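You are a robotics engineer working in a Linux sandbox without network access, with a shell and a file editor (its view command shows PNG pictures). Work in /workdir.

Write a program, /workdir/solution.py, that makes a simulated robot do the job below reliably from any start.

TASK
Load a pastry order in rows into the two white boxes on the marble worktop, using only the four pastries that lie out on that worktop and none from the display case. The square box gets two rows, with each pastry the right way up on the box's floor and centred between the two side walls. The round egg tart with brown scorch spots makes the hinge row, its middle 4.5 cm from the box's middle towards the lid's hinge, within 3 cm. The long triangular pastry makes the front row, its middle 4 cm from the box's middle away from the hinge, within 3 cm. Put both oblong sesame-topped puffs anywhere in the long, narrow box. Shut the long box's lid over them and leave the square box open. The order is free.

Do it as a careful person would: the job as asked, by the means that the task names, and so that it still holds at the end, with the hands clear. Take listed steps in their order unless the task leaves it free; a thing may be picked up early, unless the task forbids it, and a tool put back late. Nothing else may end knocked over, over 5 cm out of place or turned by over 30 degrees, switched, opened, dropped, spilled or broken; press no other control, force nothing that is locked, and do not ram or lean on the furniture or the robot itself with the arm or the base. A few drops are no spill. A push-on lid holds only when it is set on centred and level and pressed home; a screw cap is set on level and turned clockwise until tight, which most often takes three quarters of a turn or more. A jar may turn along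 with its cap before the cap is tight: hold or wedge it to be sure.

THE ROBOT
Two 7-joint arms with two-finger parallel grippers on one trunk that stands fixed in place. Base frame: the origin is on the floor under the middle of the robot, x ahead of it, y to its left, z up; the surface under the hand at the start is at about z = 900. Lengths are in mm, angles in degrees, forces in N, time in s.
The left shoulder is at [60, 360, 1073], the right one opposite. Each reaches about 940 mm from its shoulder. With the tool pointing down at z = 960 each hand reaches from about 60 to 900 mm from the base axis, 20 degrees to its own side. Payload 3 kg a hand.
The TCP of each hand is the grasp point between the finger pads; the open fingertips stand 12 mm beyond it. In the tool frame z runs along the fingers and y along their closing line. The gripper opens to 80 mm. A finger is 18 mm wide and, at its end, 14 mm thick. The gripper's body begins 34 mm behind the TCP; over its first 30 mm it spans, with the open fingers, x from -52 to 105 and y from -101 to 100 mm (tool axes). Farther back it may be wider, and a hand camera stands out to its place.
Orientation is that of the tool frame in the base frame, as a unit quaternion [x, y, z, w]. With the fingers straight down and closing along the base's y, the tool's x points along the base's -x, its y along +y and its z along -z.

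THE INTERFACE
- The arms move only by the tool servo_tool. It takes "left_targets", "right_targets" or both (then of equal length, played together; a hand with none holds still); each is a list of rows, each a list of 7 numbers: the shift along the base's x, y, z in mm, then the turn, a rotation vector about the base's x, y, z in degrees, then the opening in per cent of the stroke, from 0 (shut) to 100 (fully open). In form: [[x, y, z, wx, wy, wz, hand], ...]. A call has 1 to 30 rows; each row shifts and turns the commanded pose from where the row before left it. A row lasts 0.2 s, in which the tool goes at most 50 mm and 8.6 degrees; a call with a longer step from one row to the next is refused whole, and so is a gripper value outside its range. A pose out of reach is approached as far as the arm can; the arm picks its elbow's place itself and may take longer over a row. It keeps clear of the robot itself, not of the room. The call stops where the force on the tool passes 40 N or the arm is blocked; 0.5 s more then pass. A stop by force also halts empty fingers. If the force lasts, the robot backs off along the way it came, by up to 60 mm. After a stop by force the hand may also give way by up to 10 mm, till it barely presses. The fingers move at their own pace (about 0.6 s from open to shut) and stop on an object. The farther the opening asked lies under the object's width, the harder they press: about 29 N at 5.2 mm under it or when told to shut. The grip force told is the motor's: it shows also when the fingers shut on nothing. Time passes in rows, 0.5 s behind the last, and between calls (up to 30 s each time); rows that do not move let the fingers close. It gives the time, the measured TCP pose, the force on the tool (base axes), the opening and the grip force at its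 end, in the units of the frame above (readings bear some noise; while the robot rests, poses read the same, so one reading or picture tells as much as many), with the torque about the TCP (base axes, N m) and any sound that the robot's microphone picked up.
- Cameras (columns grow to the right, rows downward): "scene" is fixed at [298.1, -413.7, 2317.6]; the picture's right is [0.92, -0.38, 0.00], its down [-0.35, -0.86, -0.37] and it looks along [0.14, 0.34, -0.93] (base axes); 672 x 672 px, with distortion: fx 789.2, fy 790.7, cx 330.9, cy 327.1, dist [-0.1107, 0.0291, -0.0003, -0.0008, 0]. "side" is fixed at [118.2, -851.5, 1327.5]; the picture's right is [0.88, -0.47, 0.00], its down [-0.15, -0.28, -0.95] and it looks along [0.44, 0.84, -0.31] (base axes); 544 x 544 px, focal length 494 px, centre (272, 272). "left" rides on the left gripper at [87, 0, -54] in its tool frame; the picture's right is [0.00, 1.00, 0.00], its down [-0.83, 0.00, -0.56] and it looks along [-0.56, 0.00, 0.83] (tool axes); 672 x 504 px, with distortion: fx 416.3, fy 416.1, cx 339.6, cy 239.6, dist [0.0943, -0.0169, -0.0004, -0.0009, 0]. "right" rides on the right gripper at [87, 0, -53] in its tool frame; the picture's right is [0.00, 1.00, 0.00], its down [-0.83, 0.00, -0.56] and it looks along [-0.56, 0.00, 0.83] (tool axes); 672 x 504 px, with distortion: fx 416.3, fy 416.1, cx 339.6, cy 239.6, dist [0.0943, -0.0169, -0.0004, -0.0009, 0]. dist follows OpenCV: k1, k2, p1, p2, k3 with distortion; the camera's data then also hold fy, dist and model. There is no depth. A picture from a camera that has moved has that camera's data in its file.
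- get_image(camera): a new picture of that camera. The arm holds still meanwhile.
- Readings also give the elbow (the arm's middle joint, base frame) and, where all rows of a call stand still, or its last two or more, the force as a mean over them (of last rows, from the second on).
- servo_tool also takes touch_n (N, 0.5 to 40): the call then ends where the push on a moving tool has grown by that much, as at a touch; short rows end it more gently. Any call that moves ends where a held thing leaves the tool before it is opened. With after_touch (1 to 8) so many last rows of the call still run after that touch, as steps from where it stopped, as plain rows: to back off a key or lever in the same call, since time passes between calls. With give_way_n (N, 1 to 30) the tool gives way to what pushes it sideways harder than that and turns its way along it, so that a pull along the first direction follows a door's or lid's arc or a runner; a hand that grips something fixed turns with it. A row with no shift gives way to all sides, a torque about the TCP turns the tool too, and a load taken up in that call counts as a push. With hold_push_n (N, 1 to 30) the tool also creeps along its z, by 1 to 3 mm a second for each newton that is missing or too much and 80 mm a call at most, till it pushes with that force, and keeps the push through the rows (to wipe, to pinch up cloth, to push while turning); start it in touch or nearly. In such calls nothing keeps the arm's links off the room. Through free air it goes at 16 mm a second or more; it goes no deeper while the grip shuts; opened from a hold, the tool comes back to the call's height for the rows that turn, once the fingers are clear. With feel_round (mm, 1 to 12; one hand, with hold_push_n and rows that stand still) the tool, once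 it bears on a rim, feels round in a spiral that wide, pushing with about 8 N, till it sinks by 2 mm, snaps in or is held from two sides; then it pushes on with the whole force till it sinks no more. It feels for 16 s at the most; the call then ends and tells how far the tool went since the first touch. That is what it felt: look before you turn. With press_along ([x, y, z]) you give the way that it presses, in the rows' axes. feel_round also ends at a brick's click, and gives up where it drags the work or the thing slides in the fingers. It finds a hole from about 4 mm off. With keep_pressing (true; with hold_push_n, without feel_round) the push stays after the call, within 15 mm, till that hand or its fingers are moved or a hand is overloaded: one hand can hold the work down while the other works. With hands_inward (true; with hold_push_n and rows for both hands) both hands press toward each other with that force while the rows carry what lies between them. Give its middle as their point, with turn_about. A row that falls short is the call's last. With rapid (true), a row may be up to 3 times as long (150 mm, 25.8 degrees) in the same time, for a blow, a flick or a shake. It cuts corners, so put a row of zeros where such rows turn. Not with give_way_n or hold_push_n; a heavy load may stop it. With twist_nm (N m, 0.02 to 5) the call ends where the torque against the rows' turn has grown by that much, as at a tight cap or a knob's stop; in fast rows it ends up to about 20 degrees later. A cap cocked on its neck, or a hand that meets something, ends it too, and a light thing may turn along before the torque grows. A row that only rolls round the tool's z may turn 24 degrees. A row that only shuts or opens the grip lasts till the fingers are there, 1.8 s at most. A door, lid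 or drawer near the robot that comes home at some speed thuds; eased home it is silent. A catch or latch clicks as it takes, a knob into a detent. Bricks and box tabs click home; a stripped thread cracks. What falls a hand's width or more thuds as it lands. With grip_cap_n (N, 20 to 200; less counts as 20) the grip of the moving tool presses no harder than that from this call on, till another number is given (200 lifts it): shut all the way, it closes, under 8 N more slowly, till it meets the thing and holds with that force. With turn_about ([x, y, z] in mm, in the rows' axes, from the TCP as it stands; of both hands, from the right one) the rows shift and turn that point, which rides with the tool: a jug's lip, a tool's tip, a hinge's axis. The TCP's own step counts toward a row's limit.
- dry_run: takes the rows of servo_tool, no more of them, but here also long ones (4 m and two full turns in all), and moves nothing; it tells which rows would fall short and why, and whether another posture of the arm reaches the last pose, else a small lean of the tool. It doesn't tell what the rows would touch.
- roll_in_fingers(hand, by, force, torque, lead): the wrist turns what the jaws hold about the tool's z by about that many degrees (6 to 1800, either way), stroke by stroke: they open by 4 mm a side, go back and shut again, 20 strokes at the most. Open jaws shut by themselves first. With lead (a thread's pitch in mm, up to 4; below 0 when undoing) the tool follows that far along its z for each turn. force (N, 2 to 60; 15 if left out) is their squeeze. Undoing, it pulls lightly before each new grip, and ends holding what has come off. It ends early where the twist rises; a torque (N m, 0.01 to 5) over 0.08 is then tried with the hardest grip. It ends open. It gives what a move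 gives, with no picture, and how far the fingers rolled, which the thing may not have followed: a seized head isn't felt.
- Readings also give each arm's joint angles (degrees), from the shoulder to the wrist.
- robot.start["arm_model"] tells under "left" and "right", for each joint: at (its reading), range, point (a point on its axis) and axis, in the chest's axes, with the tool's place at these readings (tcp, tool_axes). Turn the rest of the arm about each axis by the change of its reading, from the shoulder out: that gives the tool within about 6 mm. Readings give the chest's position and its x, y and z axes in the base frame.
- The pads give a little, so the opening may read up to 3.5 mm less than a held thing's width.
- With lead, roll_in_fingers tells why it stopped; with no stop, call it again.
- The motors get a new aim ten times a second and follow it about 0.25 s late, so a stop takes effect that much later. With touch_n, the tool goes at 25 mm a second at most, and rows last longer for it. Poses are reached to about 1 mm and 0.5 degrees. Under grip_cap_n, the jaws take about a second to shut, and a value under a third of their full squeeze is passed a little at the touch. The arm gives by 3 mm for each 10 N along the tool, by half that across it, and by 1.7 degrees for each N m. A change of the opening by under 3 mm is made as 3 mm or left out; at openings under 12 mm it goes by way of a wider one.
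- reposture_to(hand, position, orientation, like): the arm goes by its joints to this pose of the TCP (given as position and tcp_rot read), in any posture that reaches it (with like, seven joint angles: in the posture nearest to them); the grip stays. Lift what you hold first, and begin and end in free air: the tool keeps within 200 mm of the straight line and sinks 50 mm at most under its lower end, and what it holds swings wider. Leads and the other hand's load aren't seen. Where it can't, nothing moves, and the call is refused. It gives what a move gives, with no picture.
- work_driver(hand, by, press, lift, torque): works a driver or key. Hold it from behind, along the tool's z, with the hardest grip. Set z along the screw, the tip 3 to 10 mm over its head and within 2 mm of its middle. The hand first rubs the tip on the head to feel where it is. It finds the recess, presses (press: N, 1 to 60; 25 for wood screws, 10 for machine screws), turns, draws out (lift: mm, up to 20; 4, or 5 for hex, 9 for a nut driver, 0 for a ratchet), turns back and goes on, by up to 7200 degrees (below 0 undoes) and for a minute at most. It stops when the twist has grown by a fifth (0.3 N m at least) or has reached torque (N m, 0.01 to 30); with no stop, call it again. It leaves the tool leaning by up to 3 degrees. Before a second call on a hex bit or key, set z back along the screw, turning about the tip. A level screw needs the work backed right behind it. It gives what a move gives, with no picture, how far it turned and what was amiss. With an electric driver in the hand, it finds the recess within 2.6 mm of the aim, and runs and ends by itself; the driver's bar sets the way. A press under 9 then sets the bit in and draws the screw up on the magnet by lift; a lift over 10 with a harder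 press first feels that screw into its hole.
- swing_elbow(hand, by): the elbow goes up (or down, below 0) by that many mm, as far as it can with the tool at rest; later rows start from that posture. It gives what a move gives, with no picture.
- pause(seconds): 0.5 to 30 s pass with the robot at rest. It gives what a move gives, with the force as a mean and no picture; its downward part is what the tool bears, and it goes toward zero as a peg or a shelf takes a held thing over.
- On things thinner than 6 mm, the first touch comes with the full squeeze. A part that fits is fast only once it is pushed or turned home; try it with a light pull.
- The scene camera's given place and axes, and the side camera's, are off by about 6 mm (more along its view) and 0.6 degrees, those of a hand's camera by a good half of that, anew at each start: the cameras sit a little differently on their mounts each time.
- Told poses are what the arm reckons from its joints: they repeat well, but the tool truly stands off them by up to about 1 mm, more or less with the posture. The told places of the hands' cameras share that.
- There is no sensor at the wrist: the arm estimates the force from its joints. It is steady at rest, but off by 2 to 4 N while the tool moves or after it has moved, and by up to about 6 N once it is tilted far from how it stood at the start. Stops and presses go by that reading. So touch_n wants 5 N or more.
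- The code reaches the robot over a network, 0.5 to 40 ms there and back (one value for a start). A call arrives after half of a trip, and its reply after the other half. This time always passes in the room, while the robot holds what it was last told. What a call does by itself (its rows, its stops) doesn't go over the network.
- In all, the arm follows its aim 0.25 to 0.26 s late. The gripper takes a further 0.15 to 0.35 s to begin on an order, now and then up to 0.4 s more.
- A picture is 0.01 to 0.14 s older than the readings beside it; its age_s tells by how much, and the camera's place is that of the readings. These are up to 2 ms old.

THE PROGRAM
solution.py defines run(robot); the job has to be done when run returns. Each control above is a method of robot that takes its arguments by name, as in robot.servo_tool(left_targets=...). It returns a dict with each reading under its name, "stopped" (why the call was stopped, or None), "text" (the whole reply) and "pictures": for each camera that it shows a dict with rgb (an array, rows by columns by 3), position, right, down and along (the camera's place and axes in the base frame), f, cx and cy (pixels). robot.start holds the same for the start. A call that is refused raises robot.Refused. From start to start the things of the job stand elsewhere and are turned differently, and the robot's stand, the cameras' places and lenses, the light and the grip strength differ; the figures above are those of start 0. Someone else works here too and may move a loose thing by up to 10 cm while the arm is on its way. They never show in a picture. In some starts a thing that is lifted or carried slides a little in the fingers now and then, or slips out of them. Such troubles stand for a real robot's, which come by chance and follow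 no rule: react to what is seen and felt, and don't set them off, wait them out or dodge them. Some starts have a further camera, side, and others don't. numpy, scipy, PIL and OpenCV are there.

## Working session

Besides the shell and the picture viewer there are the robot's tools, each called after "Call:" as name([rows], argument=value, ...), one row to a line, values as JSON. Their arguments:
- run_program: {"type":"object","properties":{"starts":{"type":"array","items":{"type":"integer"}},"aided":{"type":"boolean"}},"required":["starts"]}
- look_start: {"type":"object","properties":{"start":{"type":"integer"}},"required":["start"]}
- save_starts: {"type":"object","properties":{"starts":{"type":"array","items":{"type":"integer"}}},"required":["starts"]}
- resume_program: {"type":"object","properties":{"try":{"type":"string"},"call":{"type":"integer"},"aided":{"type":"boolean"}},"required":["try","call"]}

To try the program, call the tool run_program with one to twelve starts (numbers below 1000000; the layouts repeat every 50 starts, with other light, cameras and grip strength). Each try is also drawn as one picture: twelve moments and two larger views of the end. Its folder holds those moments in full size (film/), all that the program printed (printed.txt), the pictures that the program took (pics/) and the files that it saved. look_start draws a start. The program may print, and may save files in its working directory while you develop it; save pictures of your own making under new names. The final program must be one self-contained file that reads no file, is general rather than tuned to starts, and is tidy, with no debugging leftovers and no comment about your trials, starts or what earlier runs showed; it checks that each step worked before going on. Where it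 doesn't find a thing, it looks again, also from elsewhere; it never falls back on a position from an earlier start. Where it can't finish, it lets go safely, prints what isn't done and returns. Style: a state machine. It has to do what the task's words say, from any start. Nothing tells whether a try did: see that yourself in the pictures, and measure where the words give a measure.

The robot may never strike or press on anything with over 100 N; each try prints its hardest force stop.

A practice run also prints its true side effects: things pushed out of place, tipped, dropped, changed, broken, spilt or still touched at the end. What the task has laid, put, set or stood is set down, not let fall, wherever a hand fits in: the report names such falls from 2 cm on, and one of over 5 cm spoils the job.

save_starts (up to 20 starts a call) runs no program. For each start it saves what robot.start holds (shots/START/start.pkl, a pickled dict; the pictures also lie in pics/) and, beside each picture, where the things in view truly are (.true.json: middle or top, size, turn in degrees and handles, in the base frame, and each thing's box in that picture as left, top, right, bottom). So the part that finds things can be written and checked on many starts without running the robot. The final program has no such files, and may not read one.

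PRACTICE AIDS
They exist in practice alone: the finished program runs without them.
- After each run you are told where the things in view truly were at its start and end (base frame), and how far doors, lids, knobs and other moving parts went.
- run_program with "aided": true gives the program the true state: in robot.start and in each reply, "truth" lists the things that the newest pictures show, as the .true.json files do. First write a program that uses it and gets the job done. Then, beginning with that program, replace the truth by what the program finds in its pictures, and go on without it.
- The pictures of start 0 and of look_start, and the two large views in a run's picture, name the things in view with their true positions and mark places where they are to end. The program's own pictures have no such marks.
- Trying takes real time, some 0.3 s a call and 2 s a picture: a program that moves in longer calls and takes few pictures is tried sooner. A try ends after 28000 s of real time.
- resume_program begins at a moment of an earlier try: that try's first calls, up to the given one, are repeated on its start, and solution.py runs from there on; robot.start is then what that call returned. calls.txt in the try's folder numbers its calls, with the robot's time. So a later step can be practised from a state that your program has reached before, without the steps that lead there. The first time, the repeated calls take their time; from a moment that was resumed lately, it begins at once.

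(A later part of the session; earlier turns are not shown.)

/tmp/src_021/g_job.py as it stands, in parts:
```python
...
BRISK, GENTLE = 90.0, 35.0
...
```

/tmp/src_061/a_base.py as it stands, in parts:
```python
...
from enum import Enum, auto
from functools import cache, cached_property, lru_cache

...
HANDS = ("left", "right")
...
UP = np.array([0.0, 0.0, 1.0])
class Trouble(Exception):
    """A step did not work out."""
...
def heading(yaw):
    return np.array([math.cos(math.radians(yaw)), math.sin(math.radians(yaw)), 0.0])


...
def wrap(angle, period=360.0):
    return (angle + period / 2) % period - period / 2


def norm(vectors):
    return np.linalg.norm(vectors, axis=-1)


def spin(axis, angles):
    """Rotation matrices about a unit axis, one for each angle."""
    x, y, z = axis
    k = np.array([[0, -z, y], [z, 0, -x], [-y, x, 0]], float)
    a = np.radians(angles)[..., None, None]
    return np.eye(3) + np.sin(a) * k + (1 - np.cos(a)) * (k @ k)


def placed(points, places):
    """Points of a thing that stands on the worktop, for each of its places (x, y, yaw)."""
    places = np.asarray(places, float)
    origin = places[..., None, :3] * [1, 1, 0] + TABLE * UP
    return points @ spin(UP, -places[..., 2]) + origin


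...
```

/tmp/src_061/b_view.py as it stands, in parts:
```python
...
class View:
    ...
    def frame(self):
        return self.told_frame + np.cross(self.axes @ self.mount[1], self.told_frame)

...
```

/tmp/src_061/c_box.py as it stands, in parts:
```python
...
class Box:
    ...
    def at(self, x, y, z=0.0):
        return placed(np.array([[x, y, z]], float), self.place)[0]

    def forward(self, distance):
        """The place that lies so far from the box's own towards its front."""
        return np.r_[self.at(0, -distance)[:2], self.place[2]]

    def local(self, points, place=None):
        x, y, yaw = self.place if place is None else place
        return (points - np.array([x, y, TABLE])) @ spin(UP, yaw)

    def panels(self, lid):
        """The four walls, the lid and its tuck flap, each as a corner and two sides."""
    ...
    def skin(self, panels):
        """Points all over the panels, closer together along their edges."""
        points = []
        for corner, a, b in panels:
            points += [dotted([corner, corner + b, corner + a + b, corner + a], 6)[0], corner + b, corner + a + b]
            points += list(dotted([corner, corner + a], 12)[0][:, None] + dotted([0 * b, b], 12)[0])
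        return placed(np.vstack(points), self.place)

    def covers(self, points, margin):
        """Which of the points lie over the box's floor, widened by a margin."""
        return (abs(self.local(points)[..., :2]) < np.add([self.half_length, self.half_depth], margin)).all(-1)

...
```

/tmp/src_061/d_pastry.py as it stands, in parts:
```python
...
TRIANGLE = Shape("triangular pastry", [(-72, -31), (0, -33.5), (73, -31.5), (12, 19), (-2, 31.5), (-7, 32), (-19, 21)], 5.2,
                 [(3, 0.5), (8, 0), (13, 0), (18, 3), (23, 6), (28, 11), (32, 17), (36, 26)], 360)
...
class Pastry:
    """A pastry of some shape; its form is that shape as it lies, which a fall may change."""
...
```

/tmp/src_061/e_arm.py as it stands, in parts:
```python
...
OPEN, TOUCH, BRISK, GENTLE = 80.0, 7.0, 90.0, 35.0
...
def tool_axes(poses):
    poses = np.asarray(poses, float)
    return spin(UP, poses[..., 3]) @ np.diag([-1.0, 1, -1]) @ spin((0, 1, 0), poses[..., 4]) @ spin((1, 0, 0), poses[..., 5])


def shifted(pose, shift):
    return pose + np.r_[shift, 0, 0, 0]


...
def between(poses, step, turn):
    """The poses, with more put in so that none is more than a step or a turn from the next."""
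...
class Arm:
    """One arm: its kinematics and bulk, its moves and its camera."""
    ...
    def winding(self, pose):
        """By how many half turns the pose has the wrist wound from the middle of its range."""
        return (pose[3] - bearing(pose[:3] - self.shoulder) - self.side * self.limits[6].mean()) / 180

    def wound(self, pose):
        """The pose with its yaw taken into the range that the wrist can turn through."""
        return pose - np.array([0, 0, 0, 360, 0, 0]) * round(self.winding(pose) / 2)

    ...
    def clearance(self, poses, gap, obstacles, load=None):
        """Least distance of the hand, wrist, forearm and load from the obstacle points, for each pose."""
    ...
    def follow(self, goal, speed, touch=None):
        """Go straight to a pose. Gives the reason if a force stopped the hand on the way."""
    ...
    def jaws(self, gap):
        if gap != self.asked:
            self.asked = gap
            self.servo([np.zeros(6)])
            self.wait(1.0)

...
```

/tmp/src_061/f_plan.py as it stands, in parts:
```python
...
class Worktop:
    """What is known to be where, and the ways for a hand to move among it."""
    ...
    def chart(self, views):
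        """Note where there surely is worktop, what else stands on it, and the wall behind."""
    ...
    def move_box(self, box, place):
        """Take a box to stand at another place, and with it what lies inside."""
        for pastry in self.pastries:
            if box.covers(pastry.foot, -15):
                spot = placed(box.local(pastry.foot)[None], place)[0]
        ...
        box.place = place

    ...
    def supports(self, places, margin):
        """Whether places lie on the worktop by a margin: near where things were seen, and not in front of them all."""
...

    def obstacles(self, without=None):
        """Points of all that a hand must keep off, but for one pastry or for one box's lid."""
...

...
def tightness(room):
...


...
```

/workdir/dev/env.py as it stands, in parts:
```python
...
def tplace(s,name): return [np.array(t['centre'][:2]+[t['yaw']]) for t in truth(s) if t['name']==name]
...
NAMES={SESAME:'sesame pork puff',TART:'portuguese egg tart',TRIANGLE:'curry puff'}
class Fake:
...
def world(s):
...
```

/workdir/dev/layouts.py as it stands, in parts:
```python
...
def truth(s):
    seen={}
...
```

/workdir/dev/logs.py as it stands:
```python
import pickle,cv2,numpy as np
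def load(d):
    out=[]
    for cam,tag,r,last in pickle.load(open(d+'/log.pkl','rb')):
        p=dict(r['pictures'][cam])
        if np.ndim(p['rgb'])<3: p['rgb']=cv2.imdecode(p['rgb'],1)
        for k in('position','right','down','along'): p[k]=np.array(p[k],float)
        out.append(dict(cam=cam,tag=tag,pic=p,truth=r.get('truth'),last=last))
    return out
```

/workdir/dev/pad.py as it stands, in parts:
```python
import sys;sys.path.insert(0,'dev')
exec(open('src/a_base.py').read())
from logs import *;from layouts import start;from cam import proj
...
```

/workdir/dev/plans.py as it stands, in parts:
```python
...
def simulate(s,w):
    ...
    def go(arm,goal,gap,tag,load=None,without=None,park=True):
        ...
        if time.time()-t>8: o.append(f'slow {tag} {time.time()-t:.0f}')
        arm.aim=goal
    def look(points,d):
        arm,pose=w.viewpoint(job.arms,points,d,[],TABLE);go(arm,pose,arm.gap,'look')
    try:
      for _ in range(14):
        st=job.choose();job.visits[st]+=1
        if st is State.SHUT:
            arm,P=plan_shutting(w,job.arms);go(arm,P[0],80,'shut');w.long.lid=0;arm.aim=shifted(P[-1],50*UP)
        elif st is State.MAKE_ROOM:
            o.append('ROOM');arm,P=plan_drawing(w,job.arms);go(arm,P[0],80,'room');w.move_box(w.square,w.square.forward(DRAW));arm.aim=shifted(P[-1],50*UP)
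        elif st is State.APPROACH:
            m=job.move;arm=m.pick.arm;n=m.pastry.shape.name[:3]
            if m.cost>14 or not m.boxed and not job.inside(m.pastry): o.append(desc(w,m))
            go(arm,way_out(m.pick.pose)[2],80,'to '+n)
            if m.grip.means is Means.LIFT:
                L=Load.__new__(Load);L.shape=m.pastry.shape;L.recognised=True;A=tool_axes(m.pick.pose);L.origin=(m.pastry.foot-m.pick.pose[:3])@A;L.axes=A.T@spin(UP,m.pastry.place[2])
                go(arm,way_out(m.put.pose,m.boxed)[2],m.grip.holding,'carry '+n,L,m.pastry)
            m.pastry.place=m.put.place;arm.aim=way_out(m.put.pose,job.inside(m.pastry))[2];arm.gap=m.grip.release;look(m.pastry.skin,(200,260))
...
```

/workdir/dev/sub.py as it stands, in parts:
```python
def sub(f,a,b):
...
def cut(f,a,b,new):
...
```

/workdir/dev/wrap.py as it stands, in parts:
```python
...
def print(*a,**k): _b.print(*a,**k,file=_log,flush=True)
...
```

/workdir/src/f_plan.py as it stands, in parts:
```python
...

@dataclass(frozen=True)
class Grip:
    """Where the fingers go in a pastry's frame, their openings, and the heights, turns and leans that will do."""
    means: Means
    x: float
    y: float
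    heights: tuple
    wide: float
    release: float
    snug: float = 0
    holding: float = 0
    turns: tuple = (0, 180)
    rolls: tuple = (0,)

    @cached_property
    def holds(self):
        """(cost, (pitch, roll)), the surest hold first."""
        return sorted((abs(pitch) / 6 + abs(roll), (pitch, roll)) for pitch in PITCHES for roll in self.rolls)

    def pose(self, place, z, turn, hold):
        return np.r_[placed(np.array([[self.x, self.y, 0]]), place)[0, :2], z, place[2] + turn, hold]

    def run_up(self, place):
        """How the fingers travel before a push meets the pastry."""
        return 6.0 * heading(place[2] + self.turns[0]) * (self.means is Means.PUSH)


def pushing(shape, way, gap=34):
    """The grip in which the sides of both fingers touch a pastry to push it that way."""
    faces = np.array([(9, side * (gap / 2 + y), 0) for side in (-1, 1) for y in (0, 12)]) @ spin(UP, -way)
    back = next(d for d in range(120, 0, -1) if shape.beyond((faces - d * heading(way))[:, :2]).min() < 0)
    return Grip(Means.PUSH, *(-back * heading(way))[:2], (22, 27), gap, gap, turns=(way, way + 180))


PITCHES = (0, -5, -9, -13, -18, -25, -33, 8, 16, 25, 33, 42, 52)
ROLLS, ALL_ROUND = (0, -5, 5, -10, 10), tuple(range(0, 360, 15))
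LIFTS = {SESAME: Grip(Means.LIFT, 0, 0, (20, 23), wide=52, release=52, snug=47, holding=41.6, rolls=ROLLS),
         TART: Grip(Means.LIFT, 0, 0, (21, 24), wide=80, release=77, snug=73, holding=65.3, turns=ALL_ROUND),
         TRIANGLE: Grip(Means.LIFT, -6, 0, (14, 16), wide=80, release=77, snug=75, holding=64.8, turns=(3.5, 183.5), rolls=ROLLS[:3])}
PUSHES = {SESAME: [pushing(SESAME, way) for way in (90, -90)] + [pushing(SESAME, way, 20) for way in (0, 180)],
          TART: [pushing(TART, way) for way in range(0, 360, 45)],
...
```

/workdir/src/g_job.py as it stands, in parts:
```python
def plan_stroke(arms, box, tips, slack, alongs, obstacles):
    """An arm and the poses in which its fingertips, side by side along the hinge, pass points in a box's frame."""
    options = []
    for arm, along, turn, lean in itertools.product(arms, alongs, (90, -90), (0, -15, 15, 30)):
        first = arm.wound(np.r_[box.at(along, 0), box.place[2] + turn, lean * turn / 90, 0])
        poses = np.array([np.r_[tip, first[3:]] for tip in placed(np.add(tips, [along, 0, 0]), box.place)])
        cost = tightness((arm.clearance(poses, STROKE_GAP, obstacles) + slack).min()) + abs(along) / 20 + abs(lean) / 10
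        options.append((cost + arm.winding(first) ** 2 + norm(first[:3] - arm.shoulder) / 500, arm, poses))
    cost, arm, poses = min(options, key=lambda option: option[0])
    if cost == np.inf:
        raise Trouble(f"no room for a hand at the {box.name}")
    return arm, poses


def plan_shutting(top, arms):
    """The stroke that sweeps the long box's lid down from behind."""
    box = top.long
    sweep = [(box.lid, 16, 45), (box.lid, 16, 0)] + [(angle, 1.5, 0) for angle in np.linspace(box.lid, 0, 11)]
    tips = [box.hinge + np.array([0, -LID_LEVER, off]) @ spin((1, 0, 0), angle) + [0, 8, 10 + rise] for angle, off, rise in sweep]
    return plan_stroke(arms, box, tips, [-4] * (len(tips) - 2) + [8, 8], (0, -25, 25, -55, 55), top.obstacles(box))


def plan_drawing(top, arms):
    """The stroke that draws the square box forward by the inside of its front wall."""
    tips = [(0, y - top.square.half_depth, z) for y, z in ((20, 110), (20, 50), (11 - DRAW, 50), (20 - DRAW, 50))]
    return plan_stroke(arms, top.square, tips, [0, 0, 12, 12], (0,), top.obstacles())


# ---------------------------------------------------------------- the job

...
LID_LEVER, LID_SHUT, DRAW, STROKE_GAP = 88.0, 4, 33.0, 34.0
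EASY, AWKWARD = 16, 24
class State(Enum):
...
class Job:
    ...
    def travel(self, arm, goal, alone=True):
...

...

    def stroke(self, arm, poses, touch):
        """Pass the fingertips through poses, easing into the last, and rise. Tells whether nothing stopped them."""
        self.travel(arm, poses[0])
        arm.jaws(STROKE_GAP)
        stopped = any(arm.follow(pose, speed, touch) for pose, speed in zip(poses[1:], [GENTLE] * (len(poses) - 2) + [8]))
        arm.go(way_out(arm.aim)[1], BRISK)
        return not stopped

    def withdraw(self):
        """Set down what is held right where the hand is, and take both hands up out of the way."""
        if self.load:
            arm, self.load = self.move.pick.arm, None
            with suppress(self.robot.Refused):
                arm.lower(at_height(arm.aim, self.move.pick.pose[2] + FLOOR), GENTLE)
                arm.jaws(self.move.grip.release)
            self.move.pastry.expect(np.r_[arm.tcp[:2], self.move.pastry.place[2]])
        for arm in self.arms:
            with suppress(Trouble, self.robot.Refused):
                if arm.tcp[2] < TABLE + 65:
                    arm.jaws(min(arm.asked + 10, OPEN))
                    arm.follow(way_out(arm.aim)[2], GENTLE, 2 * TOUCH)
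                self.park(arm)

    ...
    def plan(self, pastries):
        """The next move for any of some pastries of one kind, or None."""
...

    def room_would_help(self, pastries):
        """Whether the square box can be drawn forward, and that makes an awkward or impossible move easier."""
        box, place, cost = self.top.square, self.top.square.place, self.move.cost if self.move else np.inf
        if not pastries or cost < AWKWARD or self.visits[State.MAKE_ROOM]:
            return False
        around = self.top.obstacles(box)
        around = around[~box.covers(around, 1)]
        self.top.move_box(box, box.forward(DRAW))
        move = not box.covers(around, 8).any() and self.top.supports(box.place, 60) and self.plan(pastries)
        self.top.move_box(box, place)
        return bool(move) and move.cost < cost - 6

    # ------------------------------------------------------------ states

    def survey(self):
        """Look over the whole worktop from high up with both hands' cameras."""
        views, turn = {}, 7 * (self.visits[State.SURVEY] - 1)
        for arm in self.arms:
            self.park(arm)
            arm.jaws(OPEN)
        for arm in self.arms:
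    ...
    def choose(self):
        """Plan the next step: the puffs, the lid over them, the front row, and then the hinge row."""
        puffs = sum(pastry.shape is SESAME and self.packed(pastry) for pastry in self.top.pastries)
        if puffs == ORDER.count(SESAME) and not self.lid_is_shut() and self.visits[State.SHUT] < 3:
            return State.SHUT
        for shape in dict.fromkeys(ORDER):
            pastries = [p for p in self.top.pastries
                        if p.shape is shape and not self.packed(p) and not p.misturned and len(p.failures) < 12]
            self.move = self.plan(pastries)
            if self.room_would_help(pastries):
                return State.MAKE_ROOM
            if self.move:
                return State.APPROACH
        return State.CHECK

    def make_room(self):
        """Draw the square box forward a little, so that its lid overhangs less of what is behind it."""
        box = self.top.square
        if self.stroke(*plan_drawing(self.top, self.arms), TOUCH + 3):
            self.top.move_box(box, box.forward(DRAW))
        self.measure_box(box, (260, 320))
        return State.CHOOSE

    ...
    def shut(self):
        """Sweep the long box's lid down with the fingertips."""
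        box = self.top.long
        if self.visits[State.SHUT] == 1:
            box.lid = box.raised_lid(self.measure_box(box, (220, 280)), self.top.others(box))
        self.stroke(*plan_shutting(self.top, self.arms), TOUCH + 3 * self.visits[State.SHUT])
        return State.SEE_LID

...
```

View /workdir/runs/072_start45/pics/000_right.png

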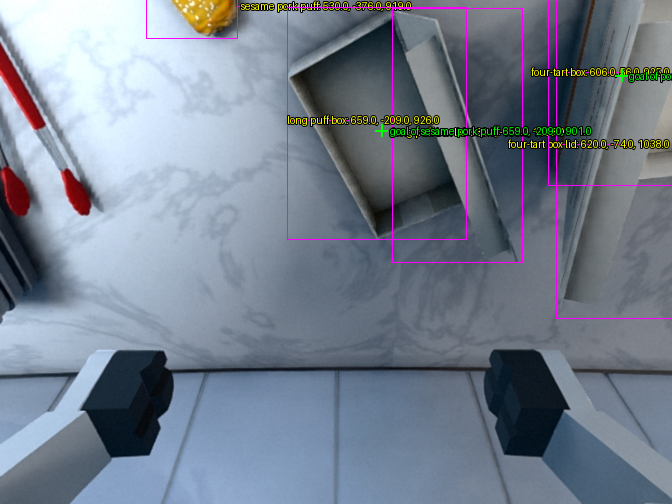

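View /workdir/runs/073_start49/pics/000_right.png

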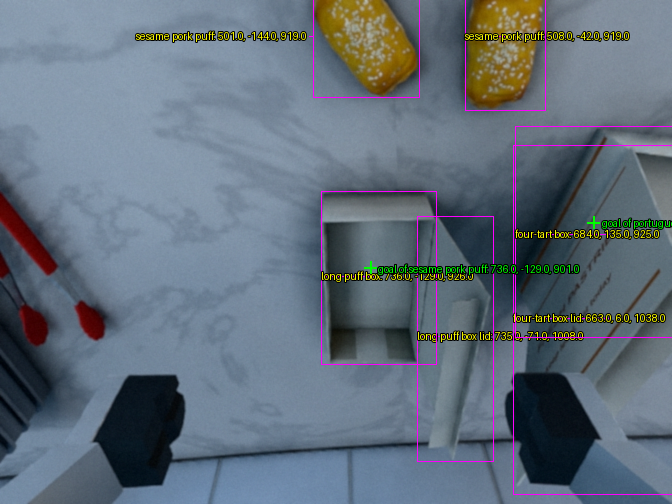

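```bash
cd /workdir && cat > dev/t_shut.py <<'EOF'
exec(open('dev/env.py').read())
def family(w,arms,turns,leans,alongs,gap,off=16):
    box=w.long
    sweep = [(box.lid, off, 45), (box.lid, off, 0)] + [(angle, 1.5, 0) for angle in np.linspace(box.lid, 0, 11)]
    tips = [box.hinge + np.array([0, -LID_LEVER, off]) @ spin((1, 0, 0), angle) + [0, 8, 10 + rise] for angle, off, rise in sweep]
    ob=w.obstacles(box);out=[]
    for arm, along, turn, lean in itertools.product(arms, alongs, turns, leans):
        first = arm.wound(np.r_[box.at(along, 0), box.place[2] + turn, lean * turn / 90, 0])
        poses = np.array([np.r_[tip, first[3:]] for tip in placed(np.add(tips, [along, 0, 0]), box.place)])
        c=arm.clearance(poses,gap,ob)
        out.append((round(c[:-2].min(),1),arm.hand,along,turn,lean,c.round(0)))
    return sorted(out,key=lambda o:-o[0])
if __name__=='__main__':
  for s in map(int,sys.argv[1:]):
    w,arms=world(s)
    print(s)
    for o in family(w,arms,(90,-90),(0,-15,-30,-45,15,30,45),(0,-25,25,-55,55,-70,70),34)[:8]: print('  ',*o)
EOF
export OMP_NUM_THREADS=1 OPENBLAS_NUM_THREADS=1; python dev/t_shut.py 45 49
cat > /tmp/all.py <<'EOF'
exec(open('dev/env.py').read())
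for s in range(50):
    w,arms=world(s)
    try:
        arm,P=plan_shutting(w,arms)
        c=arm.clearance(P,34,w.obstacles(w.long))
        print(s,arm.hand[0],round(w.long.local(P[0,:3])[0]),round(wrap(P[0,3]-w.long.place[2])),P[0,4],'room',round(c[:-2].min()),end=' | ')
    except Trouble: print(s,'NONE',end=' | ')
EOF
python /tmp/all.py
```

```text
45
   23.2 right -70 90 -45 [23. 30. 30. 30. 30. 30. 30. 30. 30. 30. 28. 14. -1.]
   23.2 right -70 -90 -45 [23. 28. 30. 30. 30. 30. 30. 30. 30. 30. 28. 14. -1.]
   18.6 right -55 90 -45 [19. 29. 30. 30. 30. 30. 30. 30. 30. 30. 29. 16.  8.]
   18.6 right -55 -90 -45 [19. 25. 30. 30. 30. 30. 30. 30. 30. 30. 29. 16.  8.]
   17.0 right -70 90 -30 [17. 19. 30. 30. 30. 30. 30. 30. 30. 30. 28. 13.  0.]
   14.2 right -55 90 -30 [14. 14. 26. 30. 30. 30. 30. 30. 30. 30. 29. 16.  8.]
   10.6 right -25 90 -45 [11. 19. 30. 30. 30. 30. 30. 30. 30. 30. 30. 26. 13.]
   10.6 right -25 -90 -45 [11. 19. 28. 30. 30. 30. 30. 30. 30. 30. 30. 26. 13.]
49
   11.2 right 70 90 -45 [11. 22. 30. 30. 30. 30. 30. 30. 30. 30. 28. 14. -1.]
   11.2 right 70 -90 -45 [11. 22. 30. 30. 30. 30. 30. 30. 30. 30. 28. 14. -1.]
   6.5 right -70 -90 -30 [ 7.  9. 11. 14. 13. 16. 21. 29. 30. 30. 28. 13.  0.]
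   6.5 right -70 -90 -45 [ 7. 20. 22. 27. 30. 30. 30. 30. 30. 30. 28. 14. -1.]
   4.3 right -70 90 -45 [ 7.  4. 18. 30. 30. 30. 30. 30. 30. 30. 28. 14. -1.]
   3.9 right -55 -90 -30 [ 4.  9. 11. 14. 12. 14. 19. 26. 30. 30. 29. 16.  8.]
   3.2 right -55 -90 -45 [ 3. 19. 21. 26. 30. 30. 30. 30. 30. 30. 29. 16.  8.]
   2.7 right -55 90 -45 [ 3.  3. 15. 30. 30. 30. 30. 30. 30. 30. 29. 16.  8.]
0 r 0 90 0.0 room 30 | 1 r 0 -90 0.0 room 30 | 2 l 0 90 0.0 room 14 | 3 r 0 -90 0.0 room 30 | 4 r 0 -90 0.0 room 30 | 5 l 0 90 0.0 room 30 | 6 r 0 90 0.0 room 30 | 7 r 0 90 0.0 room 30 | 8 l 0 -90 0.0 room 30 | 9 r 0 90 0.0 room 30 | 10 l 0 90 0.0 room 30 | 11 r 0 90 0.0 room 30 | 12 r 0 90 0.0 room 30 | 13 r 0 90 -15.0 room 14 | 14 r 0 90 0.0 room 30 | 15 r 0 -90 0.0 room 30 | 16 l 0 -90 0.0 room 30 | 17 r 0 90 -15.0 room 30 | 18 l 0 90 0.0 room 30 | 19 l 0 -90 0.0 room 30 | 20 r 0 90 0.0 room 30 | 21 l 0 -90 0.0 room 30 | 22 r 0 90 0.0 room 30 | 23 r 0 90 0.0 room 30 | 24 r 0 90 0.0 room 30 | 25 r 0 -90 0.0 room 30 | 26 r 0 90 0.0 room 30 | 27 r 0 90 0.0 room 30 | 28 r 0 90 0.0 room 30 | 29 r 0 90 0.0 room 30 | 30 r 0 90 0.0 room 30 | 31 r 0 -90 0.0 room 30 | 32 r 0 -90 0.0 room 30 | 33 r 0 90 0.0 room 30 | 34 r 0 90 0.0 room 30 | 35 r 0 -90 0.0 room 30 | 36 r 0 -90 0.0 room 30 | 37 l -25 -90 0.0 room 23 | 38 r 0 -90 0.0 room 30 | 39 r 0 -90 0.0 room 30 | 40 r 0 -90 0.0 room 30 | 41 l 0 90 0.0 room 30 | 42 r 0 90 0.0 room 30 | 43 r 0 90 0.0 room 30 | 44 r 0 90 0.0 room 30 | 45 NONE | 46 r 0 90 0.0 room 30 | 47 r 0 90 0.0 room 30 | 48 r 0 90 0.0 room 30 | 49 NONE | 
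```

```bash
cd /workdir && export OMP_NUM_THREADS=1 OPENBLAS_NUM_THREADS=1; cat > /tmp/st.py <<'EOF'
exec(open('dev/env.py').read())
names=Counter()
for s in range(50):
    T=truth(s)
    for t in T: names[t['name']]+=1
    tri=tplace(s,'curry puff')[0];a=wrap(tri[2]+90,180)
    def loc(p): 
        q=np.r_[p[:2]-tri[:2],0]@spin(UP,a);return f"({q[0]:4.0f},{q[1]:4.0f},{wrap(p[2]-a):4.0f})"
    print(s,f"tri({tri[0]:.0f},{tri[1]:.0f},{a:.0f})",'sq',loc(tplace(s,'four-tart box')[0]),'lg',loc(tplace(s,'long puff box')[0]),'ta',loc(tplace(s,'portuguese egg tart')[0])[:10],*[loc(p) for p in tplace(s,'sesame pork puff')])
print(names)
EOF
python /tmp/st.py
```

```text
0 tri(471,408,4) sq ( 142,-331, -90) lg ( 183,-731, -90) ta ( 178,-100 ( -45,-692, -91) ( 161,-468,-166)
1 tri(542,428,1) sq (  33,-263,  52) lg (  88,-592, 103) ta ( 114, -28 (-131,-662, -43) (-114,-469,  49)
2 tri(479,437,2) sq ( 182,-103,-178) lg ( 214,-394, 118) ta ( 167,  59 (   1,-268, 141) (  55,-570, -54)
3 tri(538,551,1) sq ( 150,-147, -91) lg ( 166,-633,  71) ta ( 173,  16 ( -79,-548,  55) (  58,-784,  -6)
4 tri(476,307,-3) sq ( 150, -42,  90) lg ( 172,-458,-178) ta (  50, 221 ( -22,-299, 115) ( 130,-198,  94)
5 tri(593,563,-7) sq (  45,-325,  83) lg ( 103,-541,-169) ta ( 169,-167 (  25,-777, 131) ( 140,-801, -40)
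6 tri(533,590,3) sq (  68,-195, -90) lg ( 116,-690, -23) ta ( 116,  15 ( -21,-382,-107) ( -30,-934,-108)
7 tri(483,436,-2) sq ( 194,-324,-111) lg ( 212,-687, -90) ta ( 197,-105 (  -5,-445,-156) (  92,-819,  87)
8 tri(428,460,6) sq ( 173, -93,  77) lg ( 200,-331,  16) ta ( 203, 132 (  21,-565, -50) ( 174,-541,  23)
9 tri(457,421,-1) sq ( 208, -66,  73) lg ( 250,-494,   7) ta ( 129, 153 (  46,-628, 131) ( 222,-324,-137)
10 tri(486,546,6) sq (  -3,-217,  -8) lg (  40,-444, 108) ta ( 109,  12 (-141,-538, 146) (  -3,-663, 139)
11 tri(465,323,-7) sq ( 139,-290, -90) lg ( 179,-690, -90) ta ( 200, -56 ( -24,-730,-177) (  15,-569, 126)
12 tri(517,401,-1) sq (  87,-246,  93) lg ( 132,-615,  35) ta ( 192, 121 ( -44,-585,  -5) ( -18,-428, -75)
13 tri(417,493,2) sq ( 169,-221,-167) lg ( 264,-520, -53) ta ( 183,  43 (  14,-544, 105) (  23,-423,  95)
14 tri(546,481,-3) sq ( 171,-335,  -3) lg ( 213,-671,  46) ta ( 221, -68 ( -19,-690,-177) (  45,-814, -69)
15 tri(432,372,-4) sq ( 182, -78,  -8) lg ( 232,-363, 100) ta ( 212,  83 (  18,-549, 142) ( 147,-517, 159)
16 tri(446,595,1) sq ( 149,-255, -80) lg ( 183,-497,  95) ta ( 149, -63 (  35,-476,  -2) (  61,-639,  99)
17 tri(355,534,7) sq ( 250,-373,  84) lg ( 300,-733, -90) ta ( 162,-158 ( -17,-933, -71) (  72,-655,-121)
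18 tri(128,757,39) sq (  29,-320,  -1) lg (  73,-605, 152) ta ( 105, -81 (-112,-488,  37) ( -18,-773,  80)
19 tri(121,732,41) sq ( 133,-371,   1) lg ( 151,-668, -84) ta ( 109, -97 ( -63,-625,   5) (  52,-631, -88)
20 tri(420,431,-5) sq ( 174,-238,  96) lg ( 245,-499, -40) ta ( 156,  36 (  14,-661,   3) (  42,-455,-148)
21 tri(426,437,2) sq ( 161,-175,  78) lg ( 229,-470,  30) ta ( 228,  53 (  -8,-603, -93) ( 173,-330, -10)
22 tri(417,488,4) sq ( 115,-410,   9) lg ( 148,-788, -90) ta ( 198, -52 (   5,-706,   8) (  49,-608,  25)
23 tri(470,332,2) sq ( 108,-338, -66) lg ( 142,-555,  20) ta ( -32,-166 ( -71,-559,  92) ( -47,-715, 138)
24 tri(533,491,-4) sq ( 122,-222, -90) lg ( 196,-503,  12) ta ( 221,  43 ( -40,-698,  -9) (  34,-499,  -2)
25 tri(409,291,6) sq ( 172, -98, -90) lg ( 241,-393,  72) ta ( 155, 175 ( -11,-352,-125) (  87,-431,  64)
26 tri(454,364,-5) sq ( 129,-294, 123) lg ( 187,-593, -52) ta (  67, 141 ( -36,-634,-111) (  25,-492,  45)
27 tri(449,537,2) sq ( 131,-388, -90) lg ( 177,-733, -38) ta ( 162,-224 (   1,-644,-125) (  99,-548,  -6)
28 tri(522,267,-7) sq (  83,-246,  64) lg ( 149,-497, -18) ta ( 161, 136 (-106,-430,   1) ( -29,-556,-180)
29 tri(433,238,2) sq ( 167, -23, -74) lg ( 213,-445,  56) ta (  57, 248 (  54,-465, -29) ( 105,-193,  27)
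30 tri(535,430,0) sq (  97,-270, -18) lg ( 162,-632,   4) ta ( 111, -34 ( -68,-693,   1) ( -25,-513,  69)
31 tri(445,525,-4) sq ( 177,-248, 139) lg ( 220,-626,-144) ta ( 204, -30 ( -27,-346, -94) (  11,-751, -66)
32 tri(495,469,-1) sq ( 109,-203,  -9) lg ( 139,-503, 111) ta ( 160, -19 ( -69,-319, -35) (   7,-625, 112)
33 tri(416,370,1) sq ( 147,-294, 104) lg ( 172,-581, -25) ta ( 225, 105 ( -11,-598,  35) (  41,-805,  15)
34 tri(520,275,-4) sq ( 220,-141, 123) lg ( 237,-500, -90) ta ( 113, 261 ( -32,-440,-170) (  27,-587,-148)
35 tri(507,472,0) sq ( 170,-339, 120) lg ( 211,-594, 131) ta ( 101, -76 ( -24,-597, -19) ( -19,-700, 142)
36 tri(410,171,3) sq ( 224, -64,  87) lg ( 244,-310, 148) ta ( 155, 302 (  44,-311,  43) ( 199,-533, 152)
37 tri(532,285,-3) sq ( 191,-103, 108) lg ( 215,-316, -27) ta ( 180, 203 ( -40,-516,   5) ( -47,-249,-118)
38 tri(616,390,2) sq ( -34,-226,-115) lg ( -17,-596, 131) ta (-110,  89 (-197,-753, -39) ( -59,-435,   2)
39 tri(588,535,-6) sq (  41,-401,-171) lg ( 127,-691,-155) ta (-115,-132 (-141,-653,-109) ( -54,-905,  80)
40 tri(482,379,2) sq ( 114,-232,  40) lg ( 205,-527,-166) ta ( 221,  60 ( -22,-454,  71) ( 140,-703,-121)
41 tri(462,521,-3) sq ( 172,-129,  24) lg ( 197,-393, -85) ta ( 106,  66 (  50,-575,  85) ( 175,-555,-163)
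42 tri(469,627,7) sq (  60,-446,  92) lg ( 120,-705,  -5) ta ( 173,-240 ( -57,-630,-136) (  11,-940, -15)
43 tri(423,476,2) sq ( 156,-268,  -2) lg ( 212,-646,-113) ta ( 218, -14 (  -1,-444,-139) (  49,-743,  73)
44 tri(460,570,-2) sq ( 195,-278,  -5) lg ( 209,-605,  17) ta ( 229, -10 (  52,-680, 101) ( 266,-473,  28)
45 tri(497,458,1) sq ( 102,-404,-175) lg ( 150,-670,  26) ta ( 191,  49 ( -31,-641, 116) (  18,-834,-148)
46 tri(442,598,3) sq ( 120,-292, -18) lg ( 150,-712, -83) ta ( 168,   8 (  18,-797, 178) (  33,-531,-108)
47 tri(406,219,-3) sq ( 244,-127,  28) lg ( 280,-427, -90) ta ( 136,  96 (  64,-474,  54) (  94,-322, -37)
48 tri(495,575,-4) sq ( 173,-351, -47) lg ( 190,-639, -55) ta ( 203, -78 ( -13,-552, 173) (  13,-840, -10)
49 tri(483,432,6) sq ( 169,-316, 165) lg ( 193,-584,  -5) ta ( 153,-131 ( -42,-575,  33) ( -25,-474,   0)
Counter({'sesame pork puff': 100, 'curry puff': 50, 'four-tart box': 50, 'long puff box': 50, 'long puff box lid': 50, 'portuguese egg tart': 50, 'four-tart box lid': 49, 'tongs': 43, 'tea bag sachet': 4})
```

```bash
cd /workdir && export OMP_NUM_THREADS=1 OPENBLAS_NUM_THREADS=1; cp -r src /tmp/src_070
cat > dev/synth.py <<'EOF'
exec(open('dev/plans.py').read().split("if __name__")[0])
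def synth(n):
    rng=np.random.default_rng(n);s=int(rng.integers(50))
    while True:
        w=Worktop();J=lambda p,d,t:p+np.r_[rng.uniform(-d,d,2)*[0.4,1],rng.uniform(-t,t)]
        w.square.place=J(tplace(s,'four-tart box')[0],40,180);w.long.place=J(tplace(s,'long puff box')[0],40,180)
        w.pastries=[Pastry(k,J(p,25,0 if k is TRIANGLE else 180)) for k,m in NAMES.items() for p in tplace(s,m)]
        parts=[b.skin(b.panels(b.lid)) for b in w.boxes]+[p.skin for p in w.pastries]
        for p in tplace(s,'tongs'): parts.append(placed(np.array([(x,y,z) for x in range(-135,136,10) for y in(-22,0,22) for z in(15,30)],float),p))
        if min(KDTree(a).query(b)[0].min() for a,b in itertools.combinations(parts,2))>GAP: break
    a=wrap(tplace(s,'curry puff')[0][2]+90,180);w.find_wall=lambda v:(a,(w.feet@heading(a)).min()+520);w.chart([])
    for p in parts[6:]: w.clutter=np.vstack([w.clutter,p])
    return s,w
GAP=14
if __name__=='__main__' and len(sys.argv)>2:
    for n in range(int(sys.argv[1]),int(sys.argv[2])):
        s,w=synth(n);print(n,f'({s})',simulate(s,w),flush=True)
EOF
cat > /tmp/gaps.py <<'EOF'
exec(open('dev/env.py').read())
R=[]
for s in range(50):
    w,_=world(s);parts=[b.skin(b.panels(b.lid)) for b in w.boxes]+[p.skin for p in w.pastries]
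    D=[KDTree(a).query(b)[0].min() for a,b in itertools.combinations(parts,2)]
    R.append((D[0],min(D[1:9]),min(D[9:])))
print(np.sort(R,0)[:14].T.round())
EOF
python /tmp/gaps.py
```

```text
[[16. 21. 31. 43. 49. 51. 52. 52. 56. 59. 64. 65. 66. 69.]
 [18. 19. 19. 22. 26. 28. 31. 33. 33. 35. 35. 37. 37. 38.]
 [31. 33. 37. 38. 40. 40. 42. 45. 46. 48. 48. 54. 54. 55.]]
```

```bash
cd /workdir && export OMP_NUM_THREADS=1 OPENBLAS_NUM_THREADS=1; cat dev/sub.py; python - <<'EOF'
import sys;sys.path.insert(0,'dev')
from sub import sub
f='src/g_job.py'
s=open(f).read()
i=s.index('# ---------------------------------------------------------------- the job')
new='''def plan_stroke(arms, box, tips, slack, alongs, obstacles):
    """The cost, arm and poses by which fingertips side by side along the hinge come down and pass points in a box's frame."""
    options = []
    for arm, along, turn, lean in itertools.product(arms, alongs, (90, -90), (0, -15, -30, -45, 15, 30)):
        tilt = arm.wound(np.r_[box.at(along, 0), box.place[2] + turn, lean * turn / 90, 0])
        poses = [np.r_[tip, tilt[3:]] for tip in placed(np.add(tips, [along, 0, 2 * bool(lean)]), box.place)]
        poses = np.array([shifted(poses[0], 23 * (UP - tool_axes(tilt)[:, 2])), *poses])
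        cost = tightness((arm.clearance(poses, STROKE_GAP, obstacles) + slack).min()) + (along / 30) ** 2 + abs(lean) / 10
        options.append((cost + arm.winding(tilt) ** 2 + norm(tilt[:3] - arm.shoulder) / 500, arm, poses))
    return min(options, key=lambda option: option[0])


def plan_shutting(top, arms):
    """The stroke that sweeps the long box's lid down from behind."""
    box = top.long
    sweep = [(box.lid, 16)] + [(angle, 1.5) for angle in np.linspace(box.lid, 0, 11)]
    tips = [box.hinge + np.array([0, -LID_LEVER, off]) @ spin((1, 0, 0), angle) + [0, 8, 10] for angle, off in sweep]
    return plan_stroke(arms, box, tips, [-4] * (len(tips) - 1) + [8, 8], (0, -25, 25, -55, 55), top.obstacles(box))


def plan_drawing(top, arms):
    """The stroke that draws the square box forward by the inside of its front wall."""
    tips = [(0, y - top.square.half_depth, 50) for y in (20, 11 - DRAW, 20 - DRAW)]
    return plan_stroke(arms, top.square, tips, [0, 0, 12, 12], (0,), top.obstacles())


'''
open('/tmp/new_stroke.py','w').write(new)
EOF
cat > /tmp/t1.py <<'EOF'
import sys
exec(open('dev/synth.py').read().split("if __name__=='__main__' and")[0])
exec(open('/tmp/new_stroke.py').read())
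def rep(w,arms):
    cost,arm,P=plan_shutting(w,arms)
    if cost==np.inf: return cost,'NONE'
    c=arm.clearance(P,34,w.obstacles(w.long));own=arm.clearance(between(P[:2],4,9),34,w.obstacles())
    t=round(wrap(P[0,3]-w.long.place[2]))
    return cost,f"{arm.hand[0]} along {w.long.local(P[0,:3])[0]:.0f} turn {t} lean {P[0,4]*t/90} room {c[:-2].min():.0f} own {own.min():.0f} cost {cost:.1f} open {arm.clearance(P[:1],80,w.obstacles())[0]:.0f}"
for s in (2,13,17,37,45,49): print(s,rep(*world(s))[1])
bad=0
for n in range(300):
    s,w=synth(n);r=Fake(s);arms=[Arm(r,h) for h in HANDS]
    c,t=rep(w,arms)
    if c>7:
        parts=[b.skin(b.panels(b.lid)) for b in w.boxes];d=KDTree(parts[0]).query(parts[1])[0].min()
        dr=plan_drawing(w,arms)[0];w.square.place=w.square.forward(DRAW)
        print(n,t,f'apart {d:.0f} -> draw {dr:.1f}',rep(w,arms)[1])
EOF
time python /tmp/t1.py
```

```text
def sub(f,a,b):
    f='/workdir/'+f
    s=open(f).read();assert s.count(a)==1,(f,s.count(a),a);open(f,'w').write(s.replace(a,b,1))
def cut(f,a,b,new):
    s=open('/workdir/'+f).read();i=s.index(a);j=s.index(b,i);open('/workdir/'+f,'w').write(s[:i]+new+s[j:])
2 l along 0 turn 90 lean 0.0 room 14 own 12 cost 1.7 open 29
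13 r along 0 turn 90 lean -15.0 room 14 own 9 cost 3.0 open 21
17 r along 0 turn 90 lean -15.0 room 30 own 9 cost 3.1 open 27
37 l along -25 turn -90 lean -0.0 room 23 own 12 cost 2.3 open 29
45 r along -25 turn 90 lean -45.0 room 19 own 1 cost 6.5 open 20
49 r along 0 turn -90 lean -45.0 room 12 own 1 cost 6.8 open 20
1 r along -55 turn -90 lean 30.0 room 18 own 10 cost 7.8 open 30 apart 26 -> draw 1.3 r along -25 turn -90 lean 15.0 room 16 own 12 cost 3.5 open 30
69 l along 55 turn 90 lean -15.0 room 7 own 9 cost 10.6 open 27 apart 38 -> draw 1.3 l along 25 turn 90 lean -15.0 room 13 own 9 cost 3.8 open 27
78 r along -55 turn -90 lean 30.0 room 15 own 10 cost 7.8 open 30 apart 27 -> draw 1.3 r along -55 turn -90 lean -0.0 room 30 own 12 cost 4.8 open 29
120 NONE apart 21 -> draw 1.3 l along 55 turn 90 lean 0.0 room 26 own 12 cost 4.7 open 29
131 NONE apart 20 -> draw 1.3 r along 0 turn -90 lean 30.0 room 14 own 10 cost 4.2 open 30
151 NONE apart 18 -> draw 1.3 r along -0 turn 90 lean -30.0 room 13 own 5 cost 4.4 open 17
156 r along -55 turn -90 lean 30.0 room 14 own 10 cost 7.8 open 30 apart 14 -> draw 1.3 r along -55 turn -90 lean -0.0 room 24 own 12 cost 4.8 open 29
224 l along 55 turn -90 lean -45.0 room 8 own 1 cost 12.4 open 8 apart 20 -> draw 1.2 l along -0 turn -90 lean -45.0 room 12 own 1 cost 6.0 open 3
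277 NONE apart 19 -> draw 1.1 r along 55 turn 90 lean 0.0 room 21 own 12 cost 4.9 open 29
278 NONE apart 16 -> draw 1.3 r along -25 turn 90 lean -45.0 room 16 own 1 cost 6.4 open 8
real	4m44.156s
user	4m43.388s
sys	0m0.289s
```

```bash
cd /workdir && export OMP_NUM_THREADS=1 OPENBLAS_NUM_THREADS=1; python - <<'EOF'
import sys;sys.path.insert(0,'dev')
from sub import sub,cut
f='src/g_job.py'
cut(f,'def plan_stroke','# ---------------------------------------------------------------- the job','''@dataclass
class Stroke:
    """A pass of the fingertips that moves a lid or a box."""
    cost: float
    arm: Arm
    poses: np.ndarray


def plan_stroke(arms, box, tips, slack, alongs, obstacles):
    """The stroke in which fingertips, side by side along the hinge, come down and pass points in a box's frame; or None."""
    strokes = []
    for arm, along, turn, lean in itertools.product(arms, alongs, (90, -90), (0, -15, -30, -45, 15, 30)):
        level = arm.wound(np.r_[box.at(along, 0), box.place[2] + turn, lean * turn / 90, 0])
        poses = [np.r_[tip, level[3:]] for tip in placed(np.add(tips, [along, 0, abs(lean) / 20]), box.place)]
        poses = np.array([shifted(poses[0], 20 * (UP - tool_axes(level)[:, 2])), *poses])
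        cost = tightness((arm.clearance(poses, STROKE_GAP, obstacles) + slack).min()) + (along / 30) ** 2 + abs(lean) / 10
        if cost < np.inf:
            strokes.append(Stroke(cost + arm.winding(level) ** 2 + norm(level[:3] - arm.shoulder) / 500, arm, poses))
    return min(strokes, key=lambda stroke: stroke.cost, default=None)


def plan_shutting(top, arms):
    """The stroke that sweeps the long box's lid down from behind, or None."""
    box = top.long
    sweep = [(box.lid, 16, 6)] + [(angle, 1.5, 0) for angle in np.linspace(box.lid, 0, 11)]
    tips = [box.hinge + np.array([0, -LID_LEVER, off]) @ spin((1, 0, 0), angle) + [0, 8, 10 + rise] for angle, off, rise in sweep]
    return plan_stroke(arms, box, tips, [-3] * (len(tips) - 1) + [8, 8], (0, -25, 25, -55, 55), top.obstacles(box))


def plan_drawing(top, arms):
    """The stroke that draws the square box forward by the inside of its front wall, or None."""
    box, around = top.square, top.obstacles(top.square)
    in_front = box.covers(around + box.at(0, DRAW) - box.at(0, 0), 8) & ~box.covers(around, 1)
    if in_front.any() or not top.supports(box.forward(DRAW), 60):
        return None
    tips = [(0, y - box.half_depth, 50) for y in (20, 11 - DRAW, 20 - DRAW)]
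    return plan_stroke(arms, box, tips, [0, 0, 12, 12], (0,), top.obstacles())


''')
cut(f,'    def stroke(self','    def withdraw','''    def sweep(self, stroke, touch):
        """Make a stroke, easing into its last pose, and rise. Tells whether nothing stopped the fingertips."""
        arm, (entry, *poses) = stroke.arm, stroke.poses
        arm.jaws(STROKE_GAP)
        self.travel(arm, entry)
        stopped = any(arm.follow(pose, speed, touch) for pose, speed in zip(poses, [GENTLE] * (len(poses) - 1) + [8]))
        arm.go(arm.aim + 0.75 * (entry - poses[0]), BRISK)
        return not stopped

''')
cut(f,'    def room_would_help','    # ------------------------------------------------------------ states','''    def room_would_help(self, step, plan):
        """Whether drawing the square box forward lets plan() give an easier step than an awkward or impossible one."""
        box, place, cost = self.top.square, self.top.square.place, step.cost if step else np.inf
        if cost < AWKWARD or self.visits[State.MAKE_ROOM] or not plan_drawing(self.top, self.arms):
            return False
        self.top.move_box(box, box.forward(DRAW))
        step = plan()
        self.top.move_box(box, place)
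        return bool(step) and step.cost < cost - 6

''')
sub(f,'''            return State.SHUT
        for shape''','''            plan = partial(plan_shutting, self.top, self.arms)
            return State.MAKE_ROOM if self.room_would_help(plan(), plan) else State.SHUT
        for shape''')
sub(f,"if self.room_would_help(pastries):","if pastries and self.room_would_help(self.move, partial(self.plan, pastries)):")
sub(f,"if self.stroke(*plan_drawing(self.top, self.arms), TOUCH + 3):","if self.sweep(plan_drawing(self.top, self.arms), TOUCH + 3):")
sub(f,'''        self.stroke(*plan_shutting(self.top, self.arms), TOUCH + 3 * self.visits[State.SHUT])
''','''        stroke = plan_shutting(self.top, self.arms)
        if not stroke:
            raise Trouble(f"no room for a hand behind the lid of the {box.name}")
        self.sweep(stroke, TOUCH + 3 * self.visits[State.SHUT])
''')
sub('src/a_base.py','from functools import cache, cached_property, lru_cache','from functools import cache, cached_property, lru_cache, partial')
sub('dev/plans.py',"arm,P=plan_shutting(w,job.arms);go(arm,P[0],80,'shut');w.long.lid=0;arm.aim=shifted(P[-1],50*UP)","""k=plan_shutting(w,job.arms)
            if not k: o.append('NOSTROKE');w.long.lid=0;continue
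            if k.cost>6: o.append(f'shut c{k.cost:.0f}')
            arm,P=k.arm,k.poses;go(arm,P[0],34,'shut');w.long.lid=0;arm.aim=shifted(P[-1],30*UP)""")
sub('dev/plans.py',"arm,P=plan_drawing(w,job.arms);go(arm,P[0],80,'room')","k=plan_drawing(w,job.arms);arm,P=k.arm,k.poses;go(arm,P[0],34,'room')")
EOF
grep -n "stroke\|sweep" dev/wrap.py; cat dev/wrap.py | head -80; python dev/plans.py 45 49 13 37 4 9
```

```text
# ================= dev wrapper
import builtins as _b,pickle as _pk,time as _t,traceback as _tb,sys as _sys
np.set_printoptions(precision=1,suppress=True,linewidth=200)
_log=open('out.txt','w')
def print(*a,**k): _b.print(*a,**k,file=_log,flush=True)
_D=dict(state='',views=[],truth=None,job=None,t=0)
_N={SESAME:'sesame pork puff',TART:'portuguese egg tart',TRIANGLE:'curry puff','square box':'four-tart box','long box':'long puff box'}
for _k in(SESAME,TART,TRIANGLE): _N[_k.upturned]=_N[_k]
_N[SESAME_ON_EDGE]=_N[SESAME]
def _true(key,near):
    T=[t for t in (_D['truth'] or []) if t['name']==_N[key]]
    if not T: return None
    t=min(T,key=lambda t:math.dist(t.get('centre',t.get('top'))[:2],near[:2]))
    c=t.get('centre',t.get('top'));return np.array([c[0],c[1],t['yaw'],c[2],t.get('tilt',0)],float)
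def _err(key,place):
    t=_true(key,place)
    if t is None: return '?'
    e=place-t[:3];e[2]=0 if key is TART else wrap(e[2],180 if key is SESAME else 360);return f'err {e} z {t[3]:.0f} tilt {t[4]:.0f}'
def _patch(cls,name):
    old=getattr(cls,name)
    def deco(f):
        setattr(cls,name,lambda self,*a,**k:f(old,self,*a,**k))
    return deco
@_patch(Arm,'look')
def _(old,self):
    r=self.robot.get_image(camera=self.hand);p=r['pictures'][self.hand];_D['truth']=r.get('truth')
    q={k:v for k,v in p.items() if k!='rgb'}
    _D['views'].append(dict(n=_D['n'],hand=self.hand,pic=q,tcp=self.tcp,axes=self.axes,gap=self.gap,mount=self.mount,truth=_D['truth'],tag=_D['state']))
    return View(p,self.tcp,self.axes,self.gap,self.mount)
@_patch(Arm,'note')
def _(old,self,reply):
    old(self,reply);self.reply=reply;_D['t']=reply['time_s']
    if reply.get('stopped'): print('    STOP',reply['stopped'][:90])
    if 'ound:' in reply.get('text','') or 'thud' in reply.get('text',''): print('    SOUND',[l for l in reply['text'].split('\n') if 'ound' in l or 'thud' in l])
@_patch(Arm,'follow')
def _(old,self,goal,*a,**k):
    r=old(self,goal,*a,**k);e=self.pose-goal
    print(f"    >{_D['n']} {self.hand[0]} {np.round(goal).astype(int).tolist()} off {norm(e[:3]):.1f} {norm(e[3:]):.1f} el {norm(self.chain(self.solve(self.pose[None])[0])[2][0,3]-self.reply[self.hand+'_elbow']):.0f} F {np.array(self.reply[self.hand+'_ft_force'])} gap {self.gap} sq {self.squeeze}")
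    if EXTRA_LOOKS and _D['state'] in EXTRA_LOOKS and _D['truth'] is not None and a[0]<60:
        self.look();print('      truth',[(t['name'][:6],t.get('centre'),t.get('yaw',t.get('now')),t.get('tilt')) for t in _D['truth'] if 'centre' in t and math.dist(t['centre'][:2],self.tcp[:2])<110])
    return r
@_patch(Arm,'swing')
def _(old,self,*poses):
    t=_D['t'];old(self,*poses);e=self.pose-poses[-1]
    if _D['state'] not in('survey','measure'): print(f"    ~{_D['n']} {self.hand[0]} {np.round(poses[-1]).astype(int).tolist()} n {len(poses)} top {max(p[2] for p in poses):.0f} off {norm(e[:3]):.1f} {norm(e[3:]):.1f} {_D['t']-t:.0f}s gap {self.gap} sq {self.squeeze}")
@_patch(Job,'survey')
def _(old,self):
    if not QUICK or self.top.pastries: return old(self)
    T=self.robot.start['truth'];_D['truth']=T
    for b in self.top.boxes: b.place=_true(b.name,[0,0])[:3]
    for arm in self.arms:
        V=arm.pan([arm.lookout(a) for a in(-15,15,45)]);arm.mount[0]=camera_shift(V);arm.mount[1]=camera_turn(V)
    self.top.pastries=[Pastry(k,np.array([*t['centre'][:2],t['yaw']],float)) for k in(SESAME,TART,TRIANGLE) for t in T if t['name']==_N[k]]
    w=self.top;a=wrap(w.pastries[-1].place[2]+90,180);w.find_wall=lambda v:(a,(w.feet@heading(a)).min()+560);w.chart([]);del w.find_wall;return State.CHOOSE
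@_patch(Job,'sight')
def _(old,self,pastry,view,*a,**k):
    r=old(self,pastry,view,*a,**k)
    rt=max([s.rate(pastry.form,np.r_[pastry.place[:2],TABLE][None],spin(UP,pastry.place[2])[None])[0] for s in silhouettes(view,self.top.boxes) if len(s.rays)]+[0])
    print(f"  sight #{_D['n']}",pastry.shape.name[:3],r,f'{rt:.2f}',pastry.place,_err(pastry.shape,pastry.place),('ONEDGE' if pastry.form is SESAME_ON_EDGE else 'UPTURNED')*(pastry.form is not pastry.shape))
    t=_true(pastry.shape,pastry.place)
    if USE_TRUTH and t is not None and math.dist(t[:2],pastry.place[:2])<40:
        pastry.place=np.r_[t[:2],pastry.place[2]+(0 if pastry.shape is TART else wrap(t[2]-pastry.place[2],pastry.shape.symmetry))];r=True
    return r
@_patch(Load,'track')
def _(old,self,view,*a,**k):
    r=old(self,view,*a,**k);c=view.tcp+view.axes@(self.origin+self.axes@(self.shape.size[2]/2*UP));A=view.axes@self.axes
    print(f"  track #{_D['n']}",r,f"{_D['climb']:.2f} z {c[2]:.0f} tilt {np.degrees(np.arccos(min(1,A[2,2]))):.0f}",_err(self.shape,np.r_[c[:2],bearing(A[:,0])]))
    return r
@_patch(Job,'measure_box')
def _(old,self,box,*a,**k):
    b=box.place.copy();r=old(self,box,*a,**k)
    print(f"  box #{_D['n']}",box.name,f"{_D['climb']:.2f}",box.place,'lid',box.lid,'changed',box.place-b,_err(box.name,box.place),[t['now'] for t in _D['truth'] or [] if t['name']==_N[box.name]+' lid']);return r
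_climb=climb
def climb(*a):
    r=_climb(*a);_D['climb']=r[1];_D['best']=r[0];return r
@_patch(Job,'confirm_box')
def _(old,self,box,view,*a):
    b=box.place.copy();r=old(self,box,view,*a);print(f"  in_place #{_D['n']}",r,f"{_D['climb']:.2f}",_D['best']-b,_err(box.name,box.place));return r
45 ses LIFT25 r0 c12 | shut c7  31
49 shut c7  22
13   26
37 tri PUSH21 l-13 c16(4,4)  22
4 ses LIFT70 r0 c11 | tri DRAG280 r-33 c22(20,26)  52
9 ses r-13/5 c15(8,5) | [carry ses n6 z1009 sup1] | tri DRAG100 l0 c13  42
```

```bash
cd /workdir && export OMP_NUM_THREADS=1 OPENBLAS_NUM_THREADS=1; dev/mk 'EXTRA_LOOKS=("shut",)'; (nohup nice -n 19 python dev/synth.py 0 150 > /tmp/synth_a.txt 2>&1 &) ; sleep 1; echo started
```

```text
undefined {'col', 'trouble', 'tocsr'} unused set() long []
built
started
```

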